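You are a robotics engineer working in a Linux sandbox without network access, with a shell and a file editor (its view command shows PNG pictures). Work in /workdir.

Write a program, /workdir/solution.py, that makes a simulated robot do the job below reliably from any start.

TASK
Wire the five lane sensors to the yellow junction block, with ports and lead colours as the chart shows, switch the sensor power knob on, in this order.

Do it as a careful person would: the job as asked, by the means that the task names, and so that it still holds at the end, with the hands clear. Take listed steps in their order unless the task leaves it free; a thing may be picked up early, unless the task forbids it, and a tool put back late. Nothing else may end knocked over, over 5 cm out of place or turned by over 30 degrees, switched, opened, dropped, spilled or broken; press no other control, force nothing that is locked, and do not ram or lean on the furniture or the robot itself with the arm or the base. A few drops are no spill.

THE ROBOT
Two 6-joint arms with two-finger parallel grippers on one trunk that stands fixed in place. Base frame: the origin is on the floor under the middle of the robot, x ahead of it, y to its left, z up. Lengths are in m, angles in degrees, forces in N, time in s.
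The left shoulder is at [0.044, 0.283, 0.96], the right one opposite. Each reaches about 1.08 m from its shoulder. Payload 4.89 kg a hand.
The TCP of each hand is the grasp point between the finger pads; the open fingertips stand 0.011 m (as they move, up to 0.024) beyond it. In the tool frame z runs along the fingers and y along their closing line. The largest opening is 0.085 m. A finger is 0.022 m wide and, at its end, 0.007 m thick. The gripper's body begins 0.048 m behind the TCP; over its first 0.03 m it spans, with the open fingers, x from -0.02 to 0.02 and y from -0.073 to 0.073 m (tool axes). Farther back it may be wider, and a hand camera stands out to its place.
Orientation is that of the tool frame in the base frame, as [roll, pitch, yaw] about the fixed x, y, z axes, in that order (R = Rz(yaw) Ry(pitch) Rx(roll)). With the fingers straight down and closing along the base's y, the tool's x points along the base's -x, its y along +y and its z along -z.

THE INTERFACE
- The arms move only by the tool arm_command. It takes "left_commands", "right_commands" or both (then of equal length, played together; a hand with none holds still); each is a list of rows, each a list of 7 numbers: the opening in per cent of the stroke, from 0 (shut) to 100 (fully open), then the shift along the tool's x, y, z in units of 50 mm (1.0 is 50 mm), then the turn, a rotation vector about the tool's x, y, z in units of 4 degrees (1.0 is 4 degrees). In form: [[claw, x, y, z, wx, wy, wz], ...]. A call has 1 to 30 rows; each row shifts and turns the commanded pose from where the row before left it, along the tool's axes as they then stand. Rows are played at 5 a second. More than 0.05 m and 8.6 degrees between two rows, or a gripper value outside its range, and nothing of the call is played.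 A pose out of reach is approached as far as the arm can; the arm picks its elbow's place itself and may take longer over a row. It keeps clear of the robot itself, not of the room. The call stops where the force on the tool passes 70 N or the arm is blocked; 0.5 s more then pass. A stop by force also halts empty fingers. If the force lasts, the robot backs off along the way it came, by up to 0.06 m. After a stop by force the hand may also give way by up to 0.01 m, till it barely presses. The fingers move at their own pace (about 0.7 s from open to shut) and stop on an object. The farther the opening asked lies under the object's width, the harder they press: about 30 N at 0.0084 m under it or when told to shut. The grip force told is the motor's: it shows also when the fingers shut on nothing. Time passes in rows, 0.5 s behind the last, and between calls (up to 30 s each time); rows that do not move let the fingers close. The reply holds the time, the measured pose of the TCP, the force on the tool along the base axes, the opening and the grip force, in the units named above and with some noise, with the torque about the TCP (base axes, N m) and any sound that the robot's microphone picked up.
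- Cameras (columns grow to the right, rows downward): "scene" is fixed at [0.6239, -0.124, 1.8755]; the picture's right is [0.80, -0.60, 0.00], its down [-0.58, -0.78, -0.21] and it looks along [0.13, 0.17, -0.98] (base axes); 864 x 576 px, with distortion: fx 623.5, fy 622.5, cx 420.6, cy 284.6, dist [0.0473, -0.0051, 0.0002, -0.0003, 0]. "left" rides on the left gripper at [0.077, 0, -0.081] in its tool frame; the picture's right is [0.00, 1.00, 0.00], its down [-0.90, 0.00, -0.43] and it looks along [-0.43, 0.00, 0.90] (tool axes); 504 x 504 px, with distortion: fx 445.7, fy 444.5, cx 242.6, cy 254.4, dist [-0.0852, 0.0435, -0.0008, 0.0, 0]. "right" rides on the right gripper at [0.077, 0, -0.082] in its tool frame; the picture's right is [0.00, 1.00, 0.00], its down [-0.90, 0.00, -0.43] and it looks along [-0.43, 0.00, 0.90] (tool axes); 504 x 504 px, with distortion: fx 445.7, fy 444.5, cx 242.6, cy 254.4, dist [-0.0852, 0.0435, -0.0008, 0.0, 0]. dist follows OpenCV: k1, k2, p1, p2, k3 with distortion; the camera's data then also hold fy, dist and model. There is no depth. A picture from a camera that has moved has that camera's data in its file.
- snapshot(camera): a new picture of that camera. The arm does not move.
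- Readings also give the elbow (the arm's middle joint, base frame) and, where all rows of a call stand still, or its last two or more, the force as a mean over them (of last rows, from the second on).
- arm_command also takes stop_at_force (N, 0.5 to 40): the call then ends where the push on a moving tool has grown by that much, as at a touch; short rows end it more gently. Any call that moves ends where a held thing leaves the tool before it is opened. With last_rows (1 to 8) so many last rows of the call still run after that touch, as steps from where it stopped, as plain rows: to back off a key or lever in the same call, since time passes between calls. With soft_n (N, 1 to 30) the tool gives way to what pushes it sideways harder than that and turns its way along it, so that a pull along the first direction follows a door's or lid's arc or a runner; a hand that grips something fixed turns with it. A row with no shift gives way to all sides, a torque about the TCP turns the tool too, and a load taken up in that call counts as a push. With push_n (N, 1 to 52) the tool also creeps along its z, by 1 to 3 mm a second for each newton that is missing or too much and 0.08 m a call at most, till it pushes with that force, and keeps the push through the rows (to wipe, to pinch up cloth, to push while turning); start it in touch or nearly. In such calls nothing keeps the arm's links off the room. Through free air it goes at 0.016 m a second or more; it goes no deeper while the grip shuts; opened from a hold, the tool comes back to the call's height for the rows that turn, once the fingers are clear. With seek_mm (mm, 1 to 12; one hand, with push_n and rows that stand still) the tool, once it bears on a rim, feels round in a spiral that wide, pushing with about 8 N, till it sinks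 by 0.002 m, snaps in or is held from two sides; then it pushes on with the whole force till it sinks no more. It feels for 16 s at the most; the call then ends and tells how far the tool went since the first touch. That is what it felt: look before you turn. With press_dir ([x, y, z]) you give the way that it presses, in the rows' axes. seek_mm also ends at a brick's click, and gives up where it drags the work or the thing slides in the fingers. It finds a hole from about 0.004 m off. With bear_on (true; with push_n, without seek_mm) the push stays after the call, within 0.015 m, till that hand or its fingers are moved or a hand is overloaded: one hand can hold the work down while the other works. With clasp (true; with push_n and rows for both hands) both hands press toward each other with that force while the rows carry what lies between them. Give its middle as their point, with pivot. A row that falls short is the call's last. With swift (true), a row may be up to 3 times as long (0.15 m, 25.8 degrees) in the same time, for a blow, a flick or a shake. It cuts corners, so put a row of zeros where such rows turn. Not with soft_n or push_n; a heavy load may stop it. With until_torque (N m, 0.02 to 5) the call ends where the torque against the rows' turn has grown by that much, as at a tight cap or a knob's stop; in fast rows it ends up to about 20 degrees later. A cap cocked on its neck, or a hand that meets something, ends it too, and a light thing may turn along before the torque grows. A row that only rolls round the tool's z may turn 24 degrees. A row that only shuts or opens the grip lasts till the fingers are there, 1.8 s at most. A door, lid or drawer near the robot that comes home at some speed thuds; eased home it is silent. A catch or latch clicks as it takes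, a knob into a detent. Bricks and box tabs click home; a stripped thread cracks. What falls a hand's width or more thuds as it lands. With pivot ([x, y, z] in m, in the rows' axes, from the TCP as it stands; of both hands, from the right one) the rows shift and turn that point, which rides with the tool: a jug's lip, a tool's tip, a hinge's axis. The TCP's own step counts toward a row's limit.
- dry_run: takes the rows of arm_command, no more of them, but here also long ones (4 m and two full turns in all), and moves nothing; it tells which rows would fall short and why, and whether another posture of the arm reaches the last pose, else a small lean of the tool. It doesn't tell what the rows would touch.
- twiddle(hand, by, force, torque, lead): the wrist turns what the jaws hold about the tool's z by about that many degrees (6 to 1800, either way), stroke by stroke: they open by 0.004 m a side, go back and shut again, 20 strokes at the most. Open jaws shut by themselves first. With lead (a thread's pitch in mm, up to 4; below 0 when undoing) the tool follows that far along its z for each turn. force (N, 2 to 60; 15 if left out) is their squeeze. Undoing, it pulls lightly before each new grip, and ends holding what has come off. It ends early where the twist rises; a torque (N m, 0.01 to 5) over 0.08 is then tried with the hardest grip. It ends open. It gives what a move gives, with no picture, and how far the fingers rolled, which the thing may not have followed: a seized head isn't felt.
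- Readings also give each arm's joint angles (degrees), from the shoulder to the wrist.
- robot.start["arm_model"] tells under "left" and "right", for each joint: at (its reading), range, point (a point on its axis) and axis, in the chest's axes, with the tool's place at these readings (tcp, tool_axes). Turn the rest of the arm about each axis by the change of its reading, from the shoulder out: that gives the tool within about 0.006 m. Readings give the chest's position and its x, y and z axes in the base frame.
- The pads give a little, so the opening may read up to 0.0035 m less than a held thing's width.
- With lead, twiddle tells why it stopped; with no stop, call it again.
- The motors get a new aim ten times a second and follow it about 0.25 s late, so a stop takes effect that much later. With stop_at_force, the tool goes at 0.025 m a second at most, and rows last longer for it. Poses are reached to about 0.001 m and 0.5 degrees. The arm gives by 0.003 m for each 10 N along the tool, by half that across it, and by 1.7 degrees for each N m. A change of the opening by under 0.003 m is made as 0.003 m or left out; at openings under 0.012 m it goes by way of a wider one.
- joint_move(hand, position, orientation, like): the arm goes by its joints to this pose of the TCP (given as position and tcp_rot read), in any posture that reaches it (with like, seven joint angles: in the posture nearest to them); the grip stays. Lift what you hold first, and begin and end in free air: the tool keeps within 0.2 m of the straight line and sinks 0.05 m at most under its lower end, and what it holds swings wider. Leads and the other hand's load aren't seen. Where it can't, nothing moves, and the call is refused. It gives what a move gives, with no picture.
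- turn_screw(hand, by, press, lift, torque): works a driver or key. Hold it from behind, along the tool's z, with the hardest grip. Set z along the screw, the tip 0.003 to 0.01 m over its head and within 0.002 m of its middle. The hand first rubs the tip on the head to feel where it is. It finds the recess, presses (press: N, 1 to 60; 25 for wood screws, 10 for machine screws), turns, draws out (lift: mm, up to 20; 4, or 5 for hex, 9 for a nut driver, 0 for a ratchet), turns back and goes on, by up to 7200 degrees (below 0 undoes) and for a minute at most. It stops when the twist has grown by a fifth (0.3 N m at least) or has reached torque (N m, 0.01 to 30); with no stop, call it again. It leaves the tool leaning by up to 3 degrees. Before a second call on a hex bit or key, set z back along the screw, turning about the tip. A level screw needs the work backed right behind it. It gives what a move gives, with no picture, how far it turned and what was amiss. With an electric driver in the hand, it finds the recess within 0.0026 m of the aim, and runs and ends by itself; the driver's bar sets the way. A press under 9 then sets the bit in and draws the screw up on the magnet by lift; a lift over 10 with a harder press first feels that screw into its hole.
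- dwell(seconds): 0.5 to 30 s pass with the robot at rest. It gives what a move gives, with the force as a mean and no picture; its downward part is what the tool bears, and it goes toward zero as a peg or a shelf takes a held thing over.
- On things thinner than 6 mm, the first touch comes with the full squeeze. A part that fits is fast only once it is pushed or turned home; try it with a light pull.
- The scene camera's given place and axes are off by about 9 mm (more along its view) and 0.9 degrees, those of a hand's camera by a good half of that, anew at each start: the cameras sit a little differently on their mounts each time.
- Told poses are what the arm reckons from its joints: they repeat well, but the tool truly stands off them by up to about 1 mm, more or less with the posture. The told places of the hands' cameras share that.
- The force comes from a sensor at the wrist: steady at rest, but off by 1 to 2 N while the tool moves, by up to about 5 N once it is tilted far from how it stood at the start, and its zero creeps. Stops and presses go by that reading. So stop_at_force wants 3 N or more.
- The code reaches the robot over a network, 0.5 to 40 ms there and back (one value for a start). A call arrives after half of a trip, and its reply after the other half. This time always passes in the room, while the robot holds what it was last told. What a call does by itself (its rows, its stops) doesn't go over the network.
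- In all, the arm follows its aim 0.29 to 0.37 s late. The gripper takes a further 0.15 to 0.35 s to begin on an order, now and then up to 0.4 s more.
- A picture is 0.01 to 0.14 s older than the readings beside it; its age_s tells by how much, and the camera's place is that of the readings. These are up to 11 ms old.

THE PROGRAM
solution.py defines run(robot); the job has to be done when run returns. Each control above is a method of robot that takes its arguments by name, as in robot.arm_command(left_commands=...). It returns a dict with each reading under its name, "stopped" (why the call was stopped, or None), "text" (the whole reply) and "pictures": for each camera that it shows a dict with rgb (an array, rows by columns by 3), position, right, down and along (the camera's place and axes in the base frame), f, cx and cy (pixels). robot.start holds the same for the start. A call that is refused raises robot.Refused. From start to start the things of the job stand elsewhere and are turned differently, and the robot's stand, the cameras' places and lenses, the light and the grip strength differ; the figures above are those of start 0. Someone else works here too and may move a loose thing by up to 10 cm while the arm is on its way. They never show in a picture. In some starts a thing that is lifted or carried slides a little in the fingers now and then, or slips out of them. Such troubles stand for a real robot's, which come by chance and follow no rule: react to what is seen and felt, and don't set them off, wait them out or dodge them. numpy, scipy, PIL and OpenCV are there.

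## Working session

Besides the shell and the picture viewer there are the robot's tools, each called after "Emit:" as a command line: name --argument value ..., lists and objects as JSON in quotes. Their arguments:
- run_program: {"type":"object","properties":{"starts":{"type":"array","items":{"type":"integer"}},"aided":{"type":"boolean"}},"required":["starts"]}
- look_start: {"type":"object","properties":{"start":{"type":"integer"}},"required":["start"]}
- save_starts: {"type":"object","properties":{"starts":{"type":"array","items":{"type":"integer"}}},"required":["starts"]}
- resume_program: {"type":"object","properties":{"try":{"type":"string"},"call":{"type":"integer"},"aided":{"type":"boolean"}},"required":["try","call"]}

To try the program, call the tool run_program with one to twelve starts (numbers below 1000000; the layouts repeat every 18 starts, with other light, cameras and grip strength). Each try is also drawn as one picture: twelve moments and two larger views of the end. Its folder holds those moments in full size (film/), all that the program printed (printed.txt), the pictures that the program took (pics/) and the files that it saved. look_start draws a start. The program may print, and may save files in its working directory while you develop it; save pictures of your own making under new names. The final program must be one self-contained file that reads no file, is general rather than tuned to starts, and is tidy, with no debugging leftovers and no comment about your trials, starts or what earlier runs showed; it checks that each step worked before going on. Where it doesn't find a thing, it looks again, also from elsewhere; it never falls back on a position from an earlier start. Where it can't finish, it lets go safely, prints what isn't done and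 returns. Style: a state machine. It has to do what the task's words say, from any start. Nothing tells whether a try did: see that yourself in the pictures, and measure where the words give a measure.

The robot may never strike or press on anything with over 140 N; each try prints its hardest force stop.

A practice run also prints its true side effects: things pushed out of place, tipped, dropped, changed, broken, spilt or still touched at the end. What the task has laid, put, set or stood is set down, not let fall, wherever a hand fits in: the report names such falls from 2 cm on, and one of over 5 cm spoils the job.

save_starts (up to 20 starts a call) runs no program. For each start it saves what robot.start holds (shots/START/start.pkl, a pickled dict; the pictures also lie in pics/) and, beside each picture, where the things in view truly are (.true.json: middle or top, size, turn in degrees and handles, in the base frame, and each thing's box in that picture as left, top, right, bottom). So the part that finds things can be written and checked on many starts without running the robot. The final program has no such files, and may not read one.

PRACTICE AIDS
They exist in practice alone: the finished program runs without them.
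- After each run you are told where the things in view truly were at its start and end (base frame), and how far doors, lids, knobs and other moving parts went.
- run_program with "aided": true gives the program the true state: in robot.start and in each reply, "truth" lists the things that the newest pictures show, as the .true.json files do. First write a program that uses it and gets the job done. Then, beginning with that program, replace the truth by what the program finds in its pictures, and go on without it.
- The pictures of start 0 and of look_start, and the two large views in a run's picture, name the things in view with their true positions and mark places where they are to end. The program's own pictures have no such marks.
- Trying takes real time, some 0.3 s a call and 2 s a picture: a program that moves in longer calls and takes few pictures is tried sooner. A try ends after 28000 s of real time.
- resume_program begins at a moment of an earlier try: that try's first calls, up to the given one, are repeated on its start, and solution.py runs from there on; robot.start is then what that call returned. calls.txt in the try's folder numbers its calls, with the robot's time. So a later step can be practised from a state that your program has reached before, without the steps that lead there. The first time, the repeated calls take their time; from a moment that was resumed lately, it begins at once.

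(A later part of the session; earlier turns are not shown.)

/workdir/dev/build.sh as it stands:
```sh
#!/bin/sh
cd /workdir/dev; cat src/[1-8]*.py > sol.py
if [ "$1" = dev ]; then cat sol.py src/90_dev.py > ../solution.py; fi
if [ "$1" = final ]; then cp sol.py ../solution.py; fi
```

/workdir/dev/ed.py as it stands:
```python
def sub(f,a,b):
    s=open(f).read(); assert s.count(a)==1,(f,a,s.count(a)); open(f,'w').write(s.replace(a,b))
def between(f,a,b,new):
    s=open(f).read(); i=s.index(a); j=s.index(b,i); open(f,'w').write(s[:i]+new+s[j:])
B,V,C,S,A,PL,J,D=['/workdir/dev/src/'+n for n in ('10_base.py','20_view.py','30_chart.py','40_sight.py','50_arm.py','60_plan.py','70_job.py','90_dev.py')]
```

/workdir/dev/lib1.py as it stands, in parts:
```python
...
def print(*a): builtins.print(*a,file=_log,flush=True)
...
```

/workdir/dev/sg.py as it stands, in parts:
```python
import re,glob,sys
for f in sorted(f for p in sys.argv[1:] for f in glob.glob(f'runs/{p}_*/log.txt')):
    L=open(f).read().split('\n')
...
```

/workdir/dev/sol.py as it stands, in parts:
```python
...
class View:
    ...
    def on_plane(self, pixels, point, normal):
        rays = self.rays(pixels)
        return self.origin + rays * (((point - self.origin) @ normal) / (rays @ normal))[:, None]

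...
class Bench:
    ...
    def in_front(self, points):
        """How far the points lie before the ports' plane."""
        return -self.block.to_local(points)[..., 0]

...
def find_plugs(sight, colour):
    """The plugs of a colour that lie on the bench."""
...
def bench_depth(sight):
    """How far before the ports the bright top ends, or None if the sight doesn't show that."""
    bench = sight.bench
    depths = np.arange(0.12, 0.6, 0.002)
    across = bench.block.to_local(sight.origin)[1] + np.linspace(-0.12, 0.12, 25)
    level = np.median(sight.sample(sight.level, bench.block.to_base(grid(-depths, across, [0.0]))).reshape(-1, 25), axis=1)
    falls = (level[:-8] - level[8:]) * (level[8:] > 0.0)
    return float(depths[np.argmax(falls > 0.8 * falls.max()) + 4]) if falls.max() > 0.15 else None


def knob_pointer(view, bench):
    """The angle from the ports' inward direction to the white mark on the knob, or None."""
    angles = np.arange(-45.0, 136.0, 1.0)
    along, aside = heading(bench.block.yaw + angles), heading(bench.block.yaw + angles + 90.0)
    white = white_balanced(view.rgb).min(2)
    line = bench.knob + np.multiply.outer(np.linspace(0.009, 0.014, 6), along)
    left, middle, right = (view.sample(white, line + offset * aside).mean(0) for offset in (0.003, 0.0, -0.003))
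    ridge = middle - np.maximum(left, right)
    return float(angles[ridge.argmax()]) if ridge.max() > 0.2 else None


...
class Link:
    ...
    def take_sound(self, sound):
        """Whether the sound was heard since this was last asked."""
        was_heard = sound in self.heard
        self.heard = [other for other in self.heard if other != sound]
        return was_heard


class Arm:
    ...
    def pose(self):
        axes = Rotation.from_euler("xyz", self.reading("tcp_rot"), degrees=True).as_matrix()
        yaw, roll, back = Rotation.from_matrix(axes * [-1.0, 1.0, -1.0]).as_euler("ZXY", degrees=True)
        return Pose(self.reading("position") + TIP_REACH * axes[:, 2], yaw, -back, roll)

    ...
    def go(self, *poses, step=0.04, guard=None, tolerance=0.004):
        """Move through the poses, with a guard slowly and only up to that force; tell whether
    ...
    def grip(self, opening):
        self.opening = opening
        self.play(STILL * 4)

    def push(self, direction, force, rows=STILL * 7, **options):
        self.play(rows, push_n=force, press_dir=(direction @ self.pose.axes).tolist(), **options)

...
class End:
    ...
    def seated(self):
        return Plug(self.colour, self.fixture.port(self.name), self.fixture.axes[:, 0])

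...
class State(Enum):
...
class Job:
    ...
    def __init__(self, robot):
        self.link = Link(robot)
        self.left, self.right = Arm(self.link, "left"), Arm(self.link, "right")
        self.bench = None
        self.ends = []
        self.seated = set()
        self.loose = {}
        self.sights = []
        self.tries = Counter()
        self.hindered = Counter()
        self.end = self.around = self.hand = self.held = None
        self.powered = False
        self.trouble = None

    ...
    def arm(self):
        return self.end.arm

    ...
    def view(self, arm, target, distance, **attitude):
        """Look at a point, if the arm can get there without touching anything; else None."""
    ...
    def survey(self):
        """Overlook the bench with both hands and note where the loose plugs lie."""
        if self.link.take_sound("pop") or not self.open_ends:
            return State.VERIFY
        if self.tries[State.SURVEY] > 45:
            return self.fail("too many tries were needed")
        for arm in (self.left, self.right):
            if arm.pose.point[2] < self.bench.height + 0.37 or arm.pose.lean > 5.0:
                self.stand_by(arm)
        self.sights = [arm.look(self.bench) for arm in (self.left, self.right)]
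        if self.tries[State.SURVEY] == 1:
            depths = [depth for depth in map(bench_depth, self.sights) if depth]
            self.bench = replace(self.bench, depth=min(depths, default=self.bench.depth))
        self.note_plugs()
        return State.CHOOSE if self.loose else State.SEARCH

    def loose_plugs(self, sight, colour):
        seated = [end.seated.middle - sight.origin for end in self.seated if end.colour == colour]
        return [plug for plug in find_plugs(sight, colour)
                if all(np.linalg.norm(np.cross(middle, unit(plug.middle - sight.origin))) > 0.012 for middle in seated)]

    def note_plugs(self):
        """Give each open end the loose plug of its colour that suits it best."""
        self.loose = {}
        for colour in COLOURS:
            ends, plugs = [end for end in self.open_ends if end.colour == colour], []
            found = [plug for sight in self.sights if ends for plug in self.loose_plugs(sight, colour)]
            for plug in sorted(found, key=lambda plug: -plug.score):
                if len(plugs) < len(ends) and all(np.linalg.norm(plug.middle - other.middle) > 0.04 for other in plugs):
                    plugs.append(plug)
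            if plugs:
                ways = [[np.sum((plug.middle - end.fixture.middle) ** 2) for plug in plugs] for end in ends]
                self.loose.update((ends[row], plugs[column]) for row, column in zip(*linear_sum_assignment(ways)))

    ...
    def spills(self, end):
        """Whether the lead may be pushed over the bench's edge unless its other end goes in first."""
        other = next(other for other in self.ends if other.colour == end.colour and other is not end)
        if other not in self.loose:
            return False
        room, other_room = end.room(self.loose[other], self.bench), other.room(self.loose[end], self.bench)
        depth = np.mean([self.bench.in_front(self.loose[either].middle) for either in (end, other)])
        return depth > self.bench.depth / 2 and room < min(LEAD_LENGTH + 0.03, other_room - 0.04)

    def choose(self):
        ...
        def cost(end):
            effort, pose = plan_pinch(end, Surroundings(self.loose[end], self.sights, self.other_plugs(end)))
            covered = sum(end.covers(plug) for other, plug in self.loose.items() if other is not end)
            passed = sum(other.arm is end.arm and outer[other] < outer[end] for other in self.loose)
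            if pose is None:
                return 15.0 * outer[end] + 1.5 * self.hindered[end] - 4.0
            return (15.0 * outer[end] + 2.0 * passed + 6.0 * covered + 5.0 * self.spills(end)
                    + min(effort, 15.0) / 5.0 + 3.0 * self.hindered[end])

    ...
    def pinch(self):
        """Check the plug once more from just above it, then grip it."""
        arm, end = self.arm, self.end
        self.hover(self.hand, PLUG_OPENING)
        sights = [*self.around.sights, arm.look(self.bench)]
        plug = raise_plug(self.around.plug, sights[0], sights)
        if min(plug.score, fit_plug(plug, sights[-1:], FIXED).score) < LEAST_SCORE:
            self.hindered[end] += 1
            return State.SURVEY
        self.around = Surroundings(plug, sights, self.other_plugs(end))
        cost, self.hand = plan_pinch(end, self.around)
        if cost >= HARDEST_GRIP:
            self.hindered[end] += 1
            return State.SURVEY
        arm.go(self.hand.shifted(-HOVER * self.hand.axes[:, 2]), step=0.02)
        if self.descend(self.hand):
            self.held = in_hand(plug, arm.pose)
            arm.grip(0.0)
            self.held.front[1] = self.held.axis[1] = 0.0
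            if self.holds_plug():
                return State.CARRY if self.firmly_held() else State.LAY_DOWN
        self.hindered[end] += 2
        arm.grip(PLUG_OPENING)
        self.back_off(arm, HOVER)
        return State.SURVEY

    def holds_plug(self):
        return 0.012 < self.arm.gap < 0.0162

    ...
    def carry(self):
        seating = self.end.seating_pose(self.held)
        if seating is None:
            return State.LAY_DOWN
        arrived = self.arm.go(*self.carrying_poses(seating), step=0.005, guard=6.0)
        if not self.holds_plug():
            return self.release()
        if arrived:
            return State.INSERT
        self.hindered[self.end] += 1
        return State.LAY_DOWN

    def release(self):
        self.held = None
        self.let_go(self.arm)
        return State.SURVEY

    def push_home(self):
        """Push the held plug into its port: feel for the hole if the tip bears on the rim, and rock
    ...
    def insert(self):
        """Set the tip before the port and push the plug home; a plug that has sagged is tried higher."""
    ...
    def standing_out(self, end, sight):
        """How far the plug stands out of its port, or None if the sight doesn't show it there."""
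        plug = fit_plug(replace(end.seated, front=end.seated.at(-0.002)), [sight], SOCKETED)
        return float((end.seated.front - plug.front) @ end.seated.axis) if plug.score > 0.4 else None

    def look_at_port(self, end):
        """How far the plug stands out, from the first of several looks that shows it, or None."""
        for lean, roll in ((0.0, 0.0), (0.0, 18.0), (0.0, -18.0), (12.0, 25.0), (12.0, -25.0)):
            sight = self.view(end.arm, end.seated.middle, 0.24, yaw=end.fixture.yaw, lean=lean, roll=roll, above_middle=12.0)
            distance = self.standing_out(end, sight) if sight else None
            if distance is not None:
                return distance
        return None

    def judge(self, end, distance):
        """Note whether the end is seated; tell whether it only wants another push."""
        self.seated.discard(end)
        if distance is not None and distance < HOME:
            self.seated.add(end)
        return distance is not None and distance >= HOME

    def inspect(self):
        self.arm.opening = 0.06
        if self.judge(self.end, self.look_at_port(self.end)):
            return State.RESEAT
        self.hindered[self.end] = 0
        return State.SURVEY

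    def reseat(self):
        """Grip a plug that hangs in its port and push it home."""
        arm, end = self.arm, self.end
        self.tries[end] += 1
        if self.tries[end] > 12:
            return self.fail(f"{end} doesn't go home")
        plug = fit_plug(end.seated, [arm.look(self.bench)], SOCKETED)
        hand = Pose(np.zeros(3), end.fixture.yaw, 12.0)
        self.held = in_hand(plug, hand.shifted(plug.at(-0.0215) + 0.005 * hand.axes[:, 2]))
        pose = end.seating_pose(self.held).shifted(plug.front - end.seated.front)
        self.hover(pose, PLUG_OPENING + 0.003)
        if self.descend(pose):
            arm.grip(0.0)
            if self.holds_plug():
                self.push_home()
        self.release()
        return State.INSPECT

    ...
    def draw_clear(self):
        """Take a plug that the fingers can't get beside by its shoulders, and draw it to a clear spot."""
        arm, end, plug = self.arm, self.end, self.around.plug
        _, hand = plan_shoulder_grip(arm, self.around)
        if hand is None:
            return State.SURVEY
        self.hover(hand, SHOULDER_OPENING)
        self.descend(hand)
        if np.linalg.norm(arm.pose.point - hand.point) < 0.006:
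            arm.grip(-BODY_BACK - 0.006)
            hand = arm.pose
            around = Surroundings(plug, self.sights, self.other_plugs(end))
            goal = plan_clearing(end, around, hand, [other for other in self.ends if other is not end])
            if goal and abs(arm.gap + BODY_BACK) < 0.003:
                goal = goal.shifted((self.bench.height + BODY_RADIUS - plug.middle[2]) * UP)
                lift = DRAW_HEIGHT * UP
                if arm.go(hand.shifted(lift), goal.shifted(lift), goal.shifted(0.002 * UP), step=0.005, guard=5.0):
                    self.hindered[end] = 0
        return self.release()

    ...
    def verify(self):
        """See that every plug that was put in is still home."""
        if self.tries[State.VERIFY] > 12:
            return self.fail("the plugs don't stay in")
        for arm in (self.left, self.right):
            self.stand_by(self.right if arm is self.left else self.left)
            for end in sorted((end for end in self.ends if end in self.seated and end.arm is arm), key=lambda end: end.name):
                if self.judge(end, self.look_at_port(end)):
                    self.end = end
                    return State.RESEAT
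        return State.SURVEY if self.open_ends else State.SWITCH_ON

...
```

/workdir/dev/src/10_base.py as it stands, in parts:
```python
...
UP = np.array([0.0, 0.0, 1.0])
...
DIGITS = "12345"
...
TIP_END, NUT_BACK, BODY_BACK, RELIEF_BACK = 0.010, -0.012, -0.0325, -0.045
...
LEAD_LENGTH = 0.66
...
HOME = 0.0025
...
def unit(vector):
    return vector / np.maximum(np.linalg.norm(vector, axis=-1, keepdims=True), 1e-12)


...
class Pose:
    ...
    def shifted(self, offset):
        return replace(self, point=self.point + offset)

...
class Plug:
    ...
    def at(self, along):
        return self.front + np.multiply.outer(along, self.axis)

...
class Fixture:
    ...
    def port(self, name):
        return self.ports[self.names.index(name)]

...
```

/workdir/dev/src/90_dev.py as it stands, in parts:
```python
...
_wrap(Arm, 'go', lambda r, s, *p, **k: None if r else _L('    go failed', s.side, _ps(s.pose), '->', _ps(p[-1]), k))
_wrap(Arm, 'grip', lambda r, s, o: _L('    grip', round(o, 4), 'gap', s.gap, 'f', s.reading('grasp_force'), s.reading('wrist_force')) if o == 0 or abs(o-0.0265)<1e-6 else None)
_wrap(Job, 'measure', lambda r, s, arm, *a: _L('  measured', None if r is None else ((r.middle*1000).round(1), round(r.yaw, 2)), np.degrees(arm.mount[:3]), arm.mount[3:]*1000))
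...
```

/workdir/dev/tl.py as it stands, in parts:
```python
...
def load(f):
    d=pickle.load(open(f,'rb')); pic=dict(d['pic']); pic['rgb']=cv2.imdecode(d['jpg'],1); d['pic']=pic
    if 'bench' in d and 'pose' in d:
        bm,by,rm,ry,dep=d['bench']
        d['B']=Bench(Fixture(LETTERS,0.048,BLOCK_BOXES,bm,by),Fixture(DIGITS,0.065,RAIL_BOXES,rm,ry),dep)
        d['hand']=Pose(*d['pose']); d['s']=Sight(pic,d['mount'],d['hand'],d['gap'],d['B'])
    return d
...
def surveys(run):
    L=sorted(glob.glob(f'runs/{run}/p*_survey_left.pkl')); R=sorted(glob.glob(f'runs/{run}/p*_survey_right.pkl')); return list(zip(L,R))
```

View /workdir/dev/o.png

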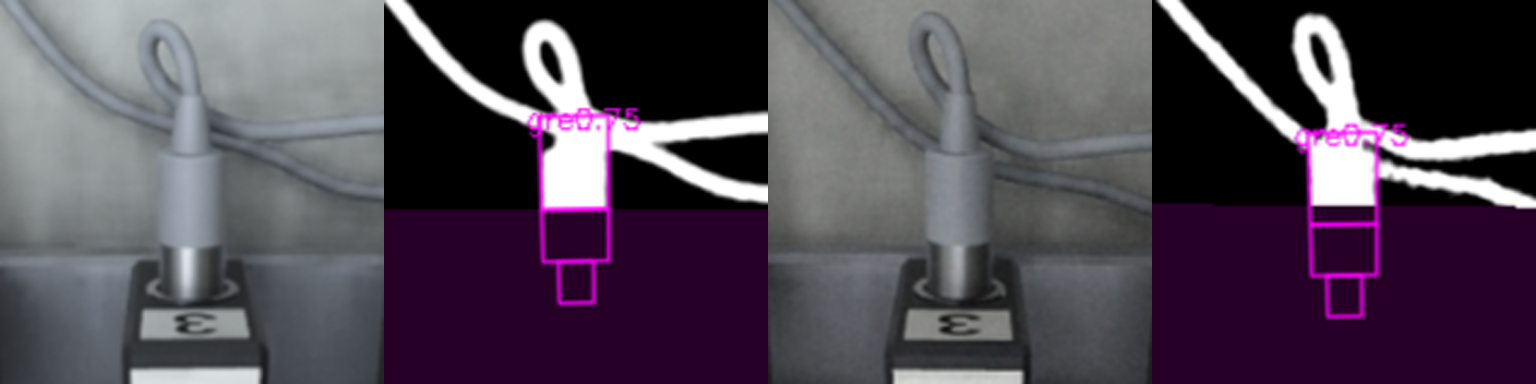

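```bash
cd /workdir && python - <<'E'
import sys; sys.path.insert(0,'dev')
from ed import *
between(S,"    falls = (level[:-8]","def knob_pointer",'''    spans = np.lib.stride_tricks.sliding_window_view(level, 24)
    falls = (spans[:, :12].mean(1) - spans[:, 12:].mean(1)) * (spans.min(1) > 0.0)
    return float(depths[falls.argmax() + 11]) if falls.max() > 0.2 else None


''')
between(J,"    def look_at_port(self, end):","    def inspect(self):",'''    def look_at_port(self, end):
        """The least that the plug stands out in looks from several sides, or None if none shows it."""
        distances = []
        for lean, roll in ((0.0, 0.0), (14.0, 0.0), (0.0, 18.0), (0.0, -18.0), (12.0, 25.0), (12.0, -25.0)):
            sight = self.view(end.arm, end.seated.middle, 0.24, yaw=end.fixture.yaw, lean=lean, roll=roll, above_middle=12.0)
            distance = self.standing_out(end, sight) if sight else None
            if distance is not None:
                distances.append(distance)
                if distance < HOME or len(distances) == 3:
                    break
        return min(distances, default=None)

    def hangs_loose(self, end):
        """Look at the port and note whether the end is seated; tell whether it wants another push."""
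        distance = self.look_at_port(end)
        self.seated.discard(end)
        if distance is not None and (distance < HOME or end in self.reseated):
            self.seated.add(end)
        return distance is not None and end not in self.seated

''')
sub(J,"if self.judge(self.end, self.look_at_port(self.end)):","if self.hangs_loose(self.end):")
sub(J,"if self.judge(end, self.look_at_port(end)):","if self.hangs_loose(end):")
sub(J,'''        """Grip a plug that hangs in its port and push it home."""''','''        """Grip a plug that doesn't look home, draw it back a little and snap it in anew."""''')
sub(J,'''            if self.holds_plug():
                self.push_home()
''','''            if self.holds_plug():
                arm.go(arm.pose.shifted(-0.005 * end.seated.axis), step=0.002)
                self.link.take_sound("pop")
                if self.push_home():
                    self.reseated.add(end)
''')
sub(J,"        self.seated = set()\n","        self.seated, self.reseated = set(), set()\n")
sub(J,'''        if self.link.take_sound("pop") or not self.open_ends:
            return State.VERIFY
''','''        if self.link.take_sound("pop"):
            self.reseated.clear()
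            return State.VERIFY
        if not self.open_ends:
            return State.VERIFY
''')
sub(J,'''            if not self.holds_plug():
                return self.release()
        self.hindered''','''            if not self.holds_plug():
                self.release()
                return State.INSPECT
        self.hindered''')
E
sh dev/build.sh; cat > dev/t10.py <<'E'
from tl import *
out=[]
for d in sorted(glob.glob('runs/01[123]_*')):
    for k in (0,):
        r=[]
        for f in surveys(d[5:])[k]:
            s=load(f)['s']; r.append(bench_depth(s))
        out.append([None if x is None else round(x,3) for x in r])
print(out)
E
python dev/t10.py; for r in 24 19 32; do grep -h "loose depth" runs/013_start$r/log.txt | awk '{print $4}' | sort -u; grep "spills\|EXAMINE" runs/013_start$r/log.txt | awk '{ if ($2=="spills") printf "s%s ", $3; else printf "->%s; ", $5}'; echo; done
```

```text
[[0.298, 0.298], [0.298, 0.298], [0.3, 0.298], [0.3, 0.3], [0.296, 0.298], [0.3, 0.298], [0.3, 0.3], [0.298, 0.298], [0.3, 0.298], [0.3, 0.298], [0.298, 0.298], [0.298, 0.3], [0.298, 0.3], [0.296, 0.298], [0.298, 0.298], [0.3, 0.3], [0.298, 0.298], [0.3, 0.298], [0.298, 0.298], [0.298, 0.298], [0.296, 0.298], [0.298, 0.298], [0.3, 0.3], [0.3, 0.298], [0.302, 0.298], [0.298, 0.298]]
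0.294
sC s4 ->5; sC s4 ->A; sC s4 ->B; sC s4 ->B; sC s4 ->E; sC s4 ->3; sC s4 ->3; sC s4 ->F; sC ->4; sC ->C; ->2; ->1; 
0.180
sC s2 sB s4 ->A; sC s2 sB s4 ->A; sC s2 sB s4 ->5; sC s2 s4 ->B; sC s2 s4 ->C; s2 s4 ->3; s2 s4 ->E; s2 s4 ->4; s2 s4 ->E; s2 s4 ->F; s2 ->E; ->4; ->4; ->2; ->1; 
0.294
sE s4 ->5; sE s4 ->C; sE s4 ->5; sE s4 ->A; sE s4 ->B; sE s4 ->C; sE s4 ->A; sE s4 ->3; sE s4 ->2; s4 ->E; s4 ->4; ->1; ->C; ->E; ->F; 
```

```bash
cd /workdir && cat > dev/t11.py <<'E'
from tl import *
import sys
CH={'red': '1C', 'yellow': '2E', 'grey': '3A', 'blue': '4F', 'green': '5B'}
def reach(ds,c):
    best=0
    for d in ds:
        s=d['s']; m=cv2.morphologyEx((s.colours[c]>0.5).astype(np.uint8)*(s.unhidden>0),cv2.MORPH_OPEN,np.ones((2,2),np.uint8))
        px=np.argwhere(m)[:,::-1]
        if len(px): best=max(best,np.percentile(d['B'].in_front(s.on_plane(px,0.742*UP,UP)),99.5))
    return best
rows=[]
for run in sorted(sum((glob.glob(f'runs/{p}_*') for p in sys.argv[1:]),[])):
    S=surveys(run[5:]); raw=[pickle.load(open(a,'rb')) for a,b in S]
    for k in range(len(S)-1):
        new=set(raw[k+1]['seated'])-set(raw[k]['seated'])
        if len(new)!=1: continue
        c,n=new.pop(); o=CH[c].replace(n,'')
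        if (c,o) in raw[k]['seated'] or c in('grey',): continue
        T=[t for f in S[k] for t in pickle.load(open(f,'rb'))['truth'] if t['name']==c+' plug']
        T=sorted({tuple(t['centre']) for t in T},key=lambda p:p[1])
        if len(T)<2: continue
        own,oth=(T[-1],T[0]) if n in DIGITS else (T[0],T[-1])
        ds=[load(f) for f in S[k+1]]; B=ds[0]['B']; port=(B.rail if n in DIGITS else B.block).port(n)
        dy=abs(oth[1]-port[1])-0.027; dq=0.87-oth[0]
        rows.append((round(0.225+np.hypot(dy,0.3-dq),3),run[5:],n,round(0.87-own[0],2),round(dq,2),round(reach(ds,c),3)))
for r in sorted(rows):
    if r[0]<0.72 and (r[5]>0.255 or r[3]+r[4]>0.3): print(*r)
print(len(rows))
E
python dev/t11.py 011 012 013
```

```text
0.575 012_start19 C 0.14 0.22 0.343
0.58 013_start19 C 0.13 0.22 0.361
0.583 011_start19 C 0.14 0.22 0.295
0.605 012_start24 C 0.24 0.27 0.348
0.608 011_start24 C 0.24 0.26 0.326
0.608 013_start24 C 0.24 0.27 0.358
0.617 012_start13 C 0.19 0.21 0.259
0.623 011_start26 C 0.09 0.23 0.267
0.623 012_start26 C 0.1 0.2 0.348
0.624 013_start13 C 0.19 0.2 0.254
0.626 011_start21 C 0.26 0.2 0.259
0.633 013_start26 C 0.12 0.23 0.302
0.635 013_start26 5 0.12 0.19 0.218
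0.641 011_start32 B 0.13 0.02 0.267
0.648 011_start22 4 0.16 0.19 0.253
0.656 012_start32 4 0.19 0.22 0.252
0.657 011_start32 4 0.19 0.22 0.238
0.657 013_start32 4 0.19 0.22 0.228
0.666 011_start35 C 0.23 0.22 0.264
0.668 011_start24 4 0.16 0.17 0.21
0.668 011_start28 B 0.23 0.14 0.241
0.668 012_start24 4 0.16 0.17 0.245
0.669 012_start28 B 0.23 0.14 0.231
0.676 011_start26 B 0.19 0.12 0.202
0.676 012_start26 B 0.19 0.12 0.207
0.677 011_start22 C 0.26 0.22 0.248
0.678 011_start20 4 0.16 0.23 0.241
0.685 011_start32 E 0.25 0.27 0.287
0.691 011_start21 2 0.16 0.15 0.251
0.694 011_start21 5 0.11 0.22 0.22
0.696 012_start19 4 0.2 0.24 0.288
0.7 012_start19 2 0.19 0.25 0.278
0.708 011_start23 4 0.22 0.22 0.293
0.71 013_start41 4 0.22 0.22 0.288
0.711 012_start23 4 0.22 0.22 0.294
0.712 013_start23 4 0.22 0.22 0.288
0.713 011_start20 2 0.17 0.23 0.272
0.714 013_start59 4 0.22 0.22 0.286
104
```

```bash
cd /workdir && grep -v " pic " runs/013_start32/log.txt | grep -A7 "DRAW_CLEAR red" | grep -v "SURVEY\|loose" | cut -c1-200; for r in 24 32 41; do grep -A2 "== CARRY" runs/013_start$r/log.txt | grep " ! " | cut -c1-200; done;  grep -v " pic " runs/013_start19/log.txt | grep -A12 "EXAMINE blue 4 h0" | head -14 | cut -c1-200
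```

```text
81 == DRAW_CLEAR red C h1 call 45
81   shoulder plan 1.6 ([839.1 -99.  749.1] y13 l0 r-0)
90   descend True [-0.  -0.9  0.2] [-0.1, -0.2, 0.2]
93     grip 0.0265 gap 0.032 f 20.3 [-0.8, -0.9, 4.1]
93   clearing ([839.4 -99.3 750.7] y13 l-0 r-0) -> ([779.4   0.7 750.7] y-12 l-0 r-0)
96     ! right   ([825.1 -75.4 767.8] y8 l-0 r-0) F [-0.1, -0.2, -0.2] gap 0.0269 None stopped in row 10 (right hand): the held thing left the tool; the commanded pose is now the measured one
96     go failed right ([825.1 -75.4 767.8] y8 l-0 r-0) -> ([779.4   0.7 752.7] y-12 l-0 r-0) {'step': 0.005, 'guard': 5.0}
--
252 == DRAW_CLEAR red C h2 call 120
252   shoulder plan 0.5 ([843.2 -71.9 749. ] y11 l6 r-0)
262   descend True [0.7 0.2 0.4] [-0.4, 0.5, 3.2]
264     grip 0.0265 gap 0.032 f 20.6 [-1.3, -0.6, 5.1]
264   clearing ([843.4 -71.6 750.5] y11 l6 r-0) -> ([743.4 -71.6 750.5] y11 l6 r-0)
271     ! right   ([743.1 -71.8 754.3] y11 l6 r-0) F [-0.2, 0.4, 1.8] gap 0.032 None stopped in row 29 (right hand): the force on the tool changed by as much as was asked; the commanded pose now 
271     go failed right ([743.1 -71.8 754.3] y11 l6 r-0) -> ([743.4 -71.6 752.5] y11 l6 r-0) {'step': 0.005, 'guard': 5.0}
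165     ! right   ([ 782.6 -293.6  788.9] y-87 l8 r-0) F [0.8, 0.0, -0.7] gap 0.0 None stopped in row 17 (right hand): the held thing left the tool; the commanded pose is now the measured one
294     ! left   ([772.3 582.  783.9] y96 l8 r0) F [-0.7, -0.4, -0.5] gap 0.0 None stopped in row 10 (left hand): the held thing left the tool; the commanded pose is now the measured one
179     ! right   ([ 780.  -176.7  792.8] y-88 l-0 r-0) F [0.3, -0.3, 0.1] gap 0.0 None stopped in row 16 (right hand): the held thing left the tool; the commanded pose is now the measured one
360     ! left   ([784.1 298.2 788.7] y80 l8 r-0) F [-0.2, -0.2, -0.1] gap 0.0 None stopped in row 17 (left hand): the held thing left the tool; the commanded pose is now the measured one
382 == EXAMINE blue 4 h0 call 170
389   above <blue [681.8 454.2 747.2] y74 p0 s0.91> err [-0.2  0.2 -0.8]
389   pinch plan 4 92.2 ([682.3 454.1 743.6] y74 l0 r-8) along -17.5 depth 3.6 y 0.0 lean 0 crowd 90
397   raised <blue [681.5 454.2 747.3] y74 p-0 s0.89> err [-0.5  0.2 -0.7]
397   pinch plan 4 0.4 ([681.7 454.9 742.3] y74 l8 r0) along -16.8 depth 4.9 y -0.0 lean 8 crowd 0
397 == PINCH blue 4 h0 call 176
401   raised <blue [681.6 454.3 747.3] y74 p-0 s0.90> err [-0.4  0.3 -0.7]
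401   pinch plan 4 0.4 ([681.8 454.9 742.3] y74 l8 r0) along -16.8 depth 4.9 y -0.0 lean 8 crowd 0
406     ! left   ([681.8 454.9 745.4] y74 l8 r-0) F [-0.5, -0.3, 2.4] gap 0.0218 None stopped in row 3 (left hand): the force on the tool changed by as much as was asked; the commanded pose now li
406     go failed left ([681.8 454.9 745.4] y74 l8 r-0) -> ([681.8 454.9 742.3] y74 l8 r0) {'step': 0.003, 'guard': 4.0}
406   descend False [-0.  -0.1  3. ] [-0.5, -0.3, 2.4]
410 == SURVEY  call 183
414   loose depth 0.180 ['1:red [638 388] y36 s0.86', '2:yel [708 572] y81 s0.88', 'E:yel [608 -89] y-92 s0.87', '4:blu [680 450] y76 s0.84', 'F:blu [ 621 -215] y-89 s0.85']  []
--
```

```bash
cd /workdir && python - <<'E'
import sys; sys.path.insert(0,'dev')
from ed import *
sub(J,"room < min(LEAD_LENGTH + 0.03, other_room - 0.04)","room < min(LEAD_LENGTH - 0.02, other_room - 0.06)")
sub(J,"5.0 * self.spills(end)","12.0 * self.spills(end)")
sub(J,"            arm.grip(-BODY_BACK - 0.006)\n","            for squeeze in (0.005, 0.009):\n                arm.grip(-BODY_BACK - squeeze)\n")
between(J,"        seated = [end.seated.middle - sight.origin","    def note_plugs(self):",'''        seated = [end.seated.at(along) - sight.origin for end in self.seated if end.colour == colour
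                  for along in (NUT_BACK, BODY_BACK, RELIEF_BACK)]
        return [plug for plug in find_plugs(sight, colour)
                if all(np.linalg.norm(np.cross(point, unit(plug.middle - sight.origin))) > 0.01 for point in seated)]

''')
sub(D,"abs(o-0.0265)<1e-6","abs(o-0.0235)<1e-6")
E
sh dev/build.sh; sh dev/build.sh dev
```

```text
(no output)
```

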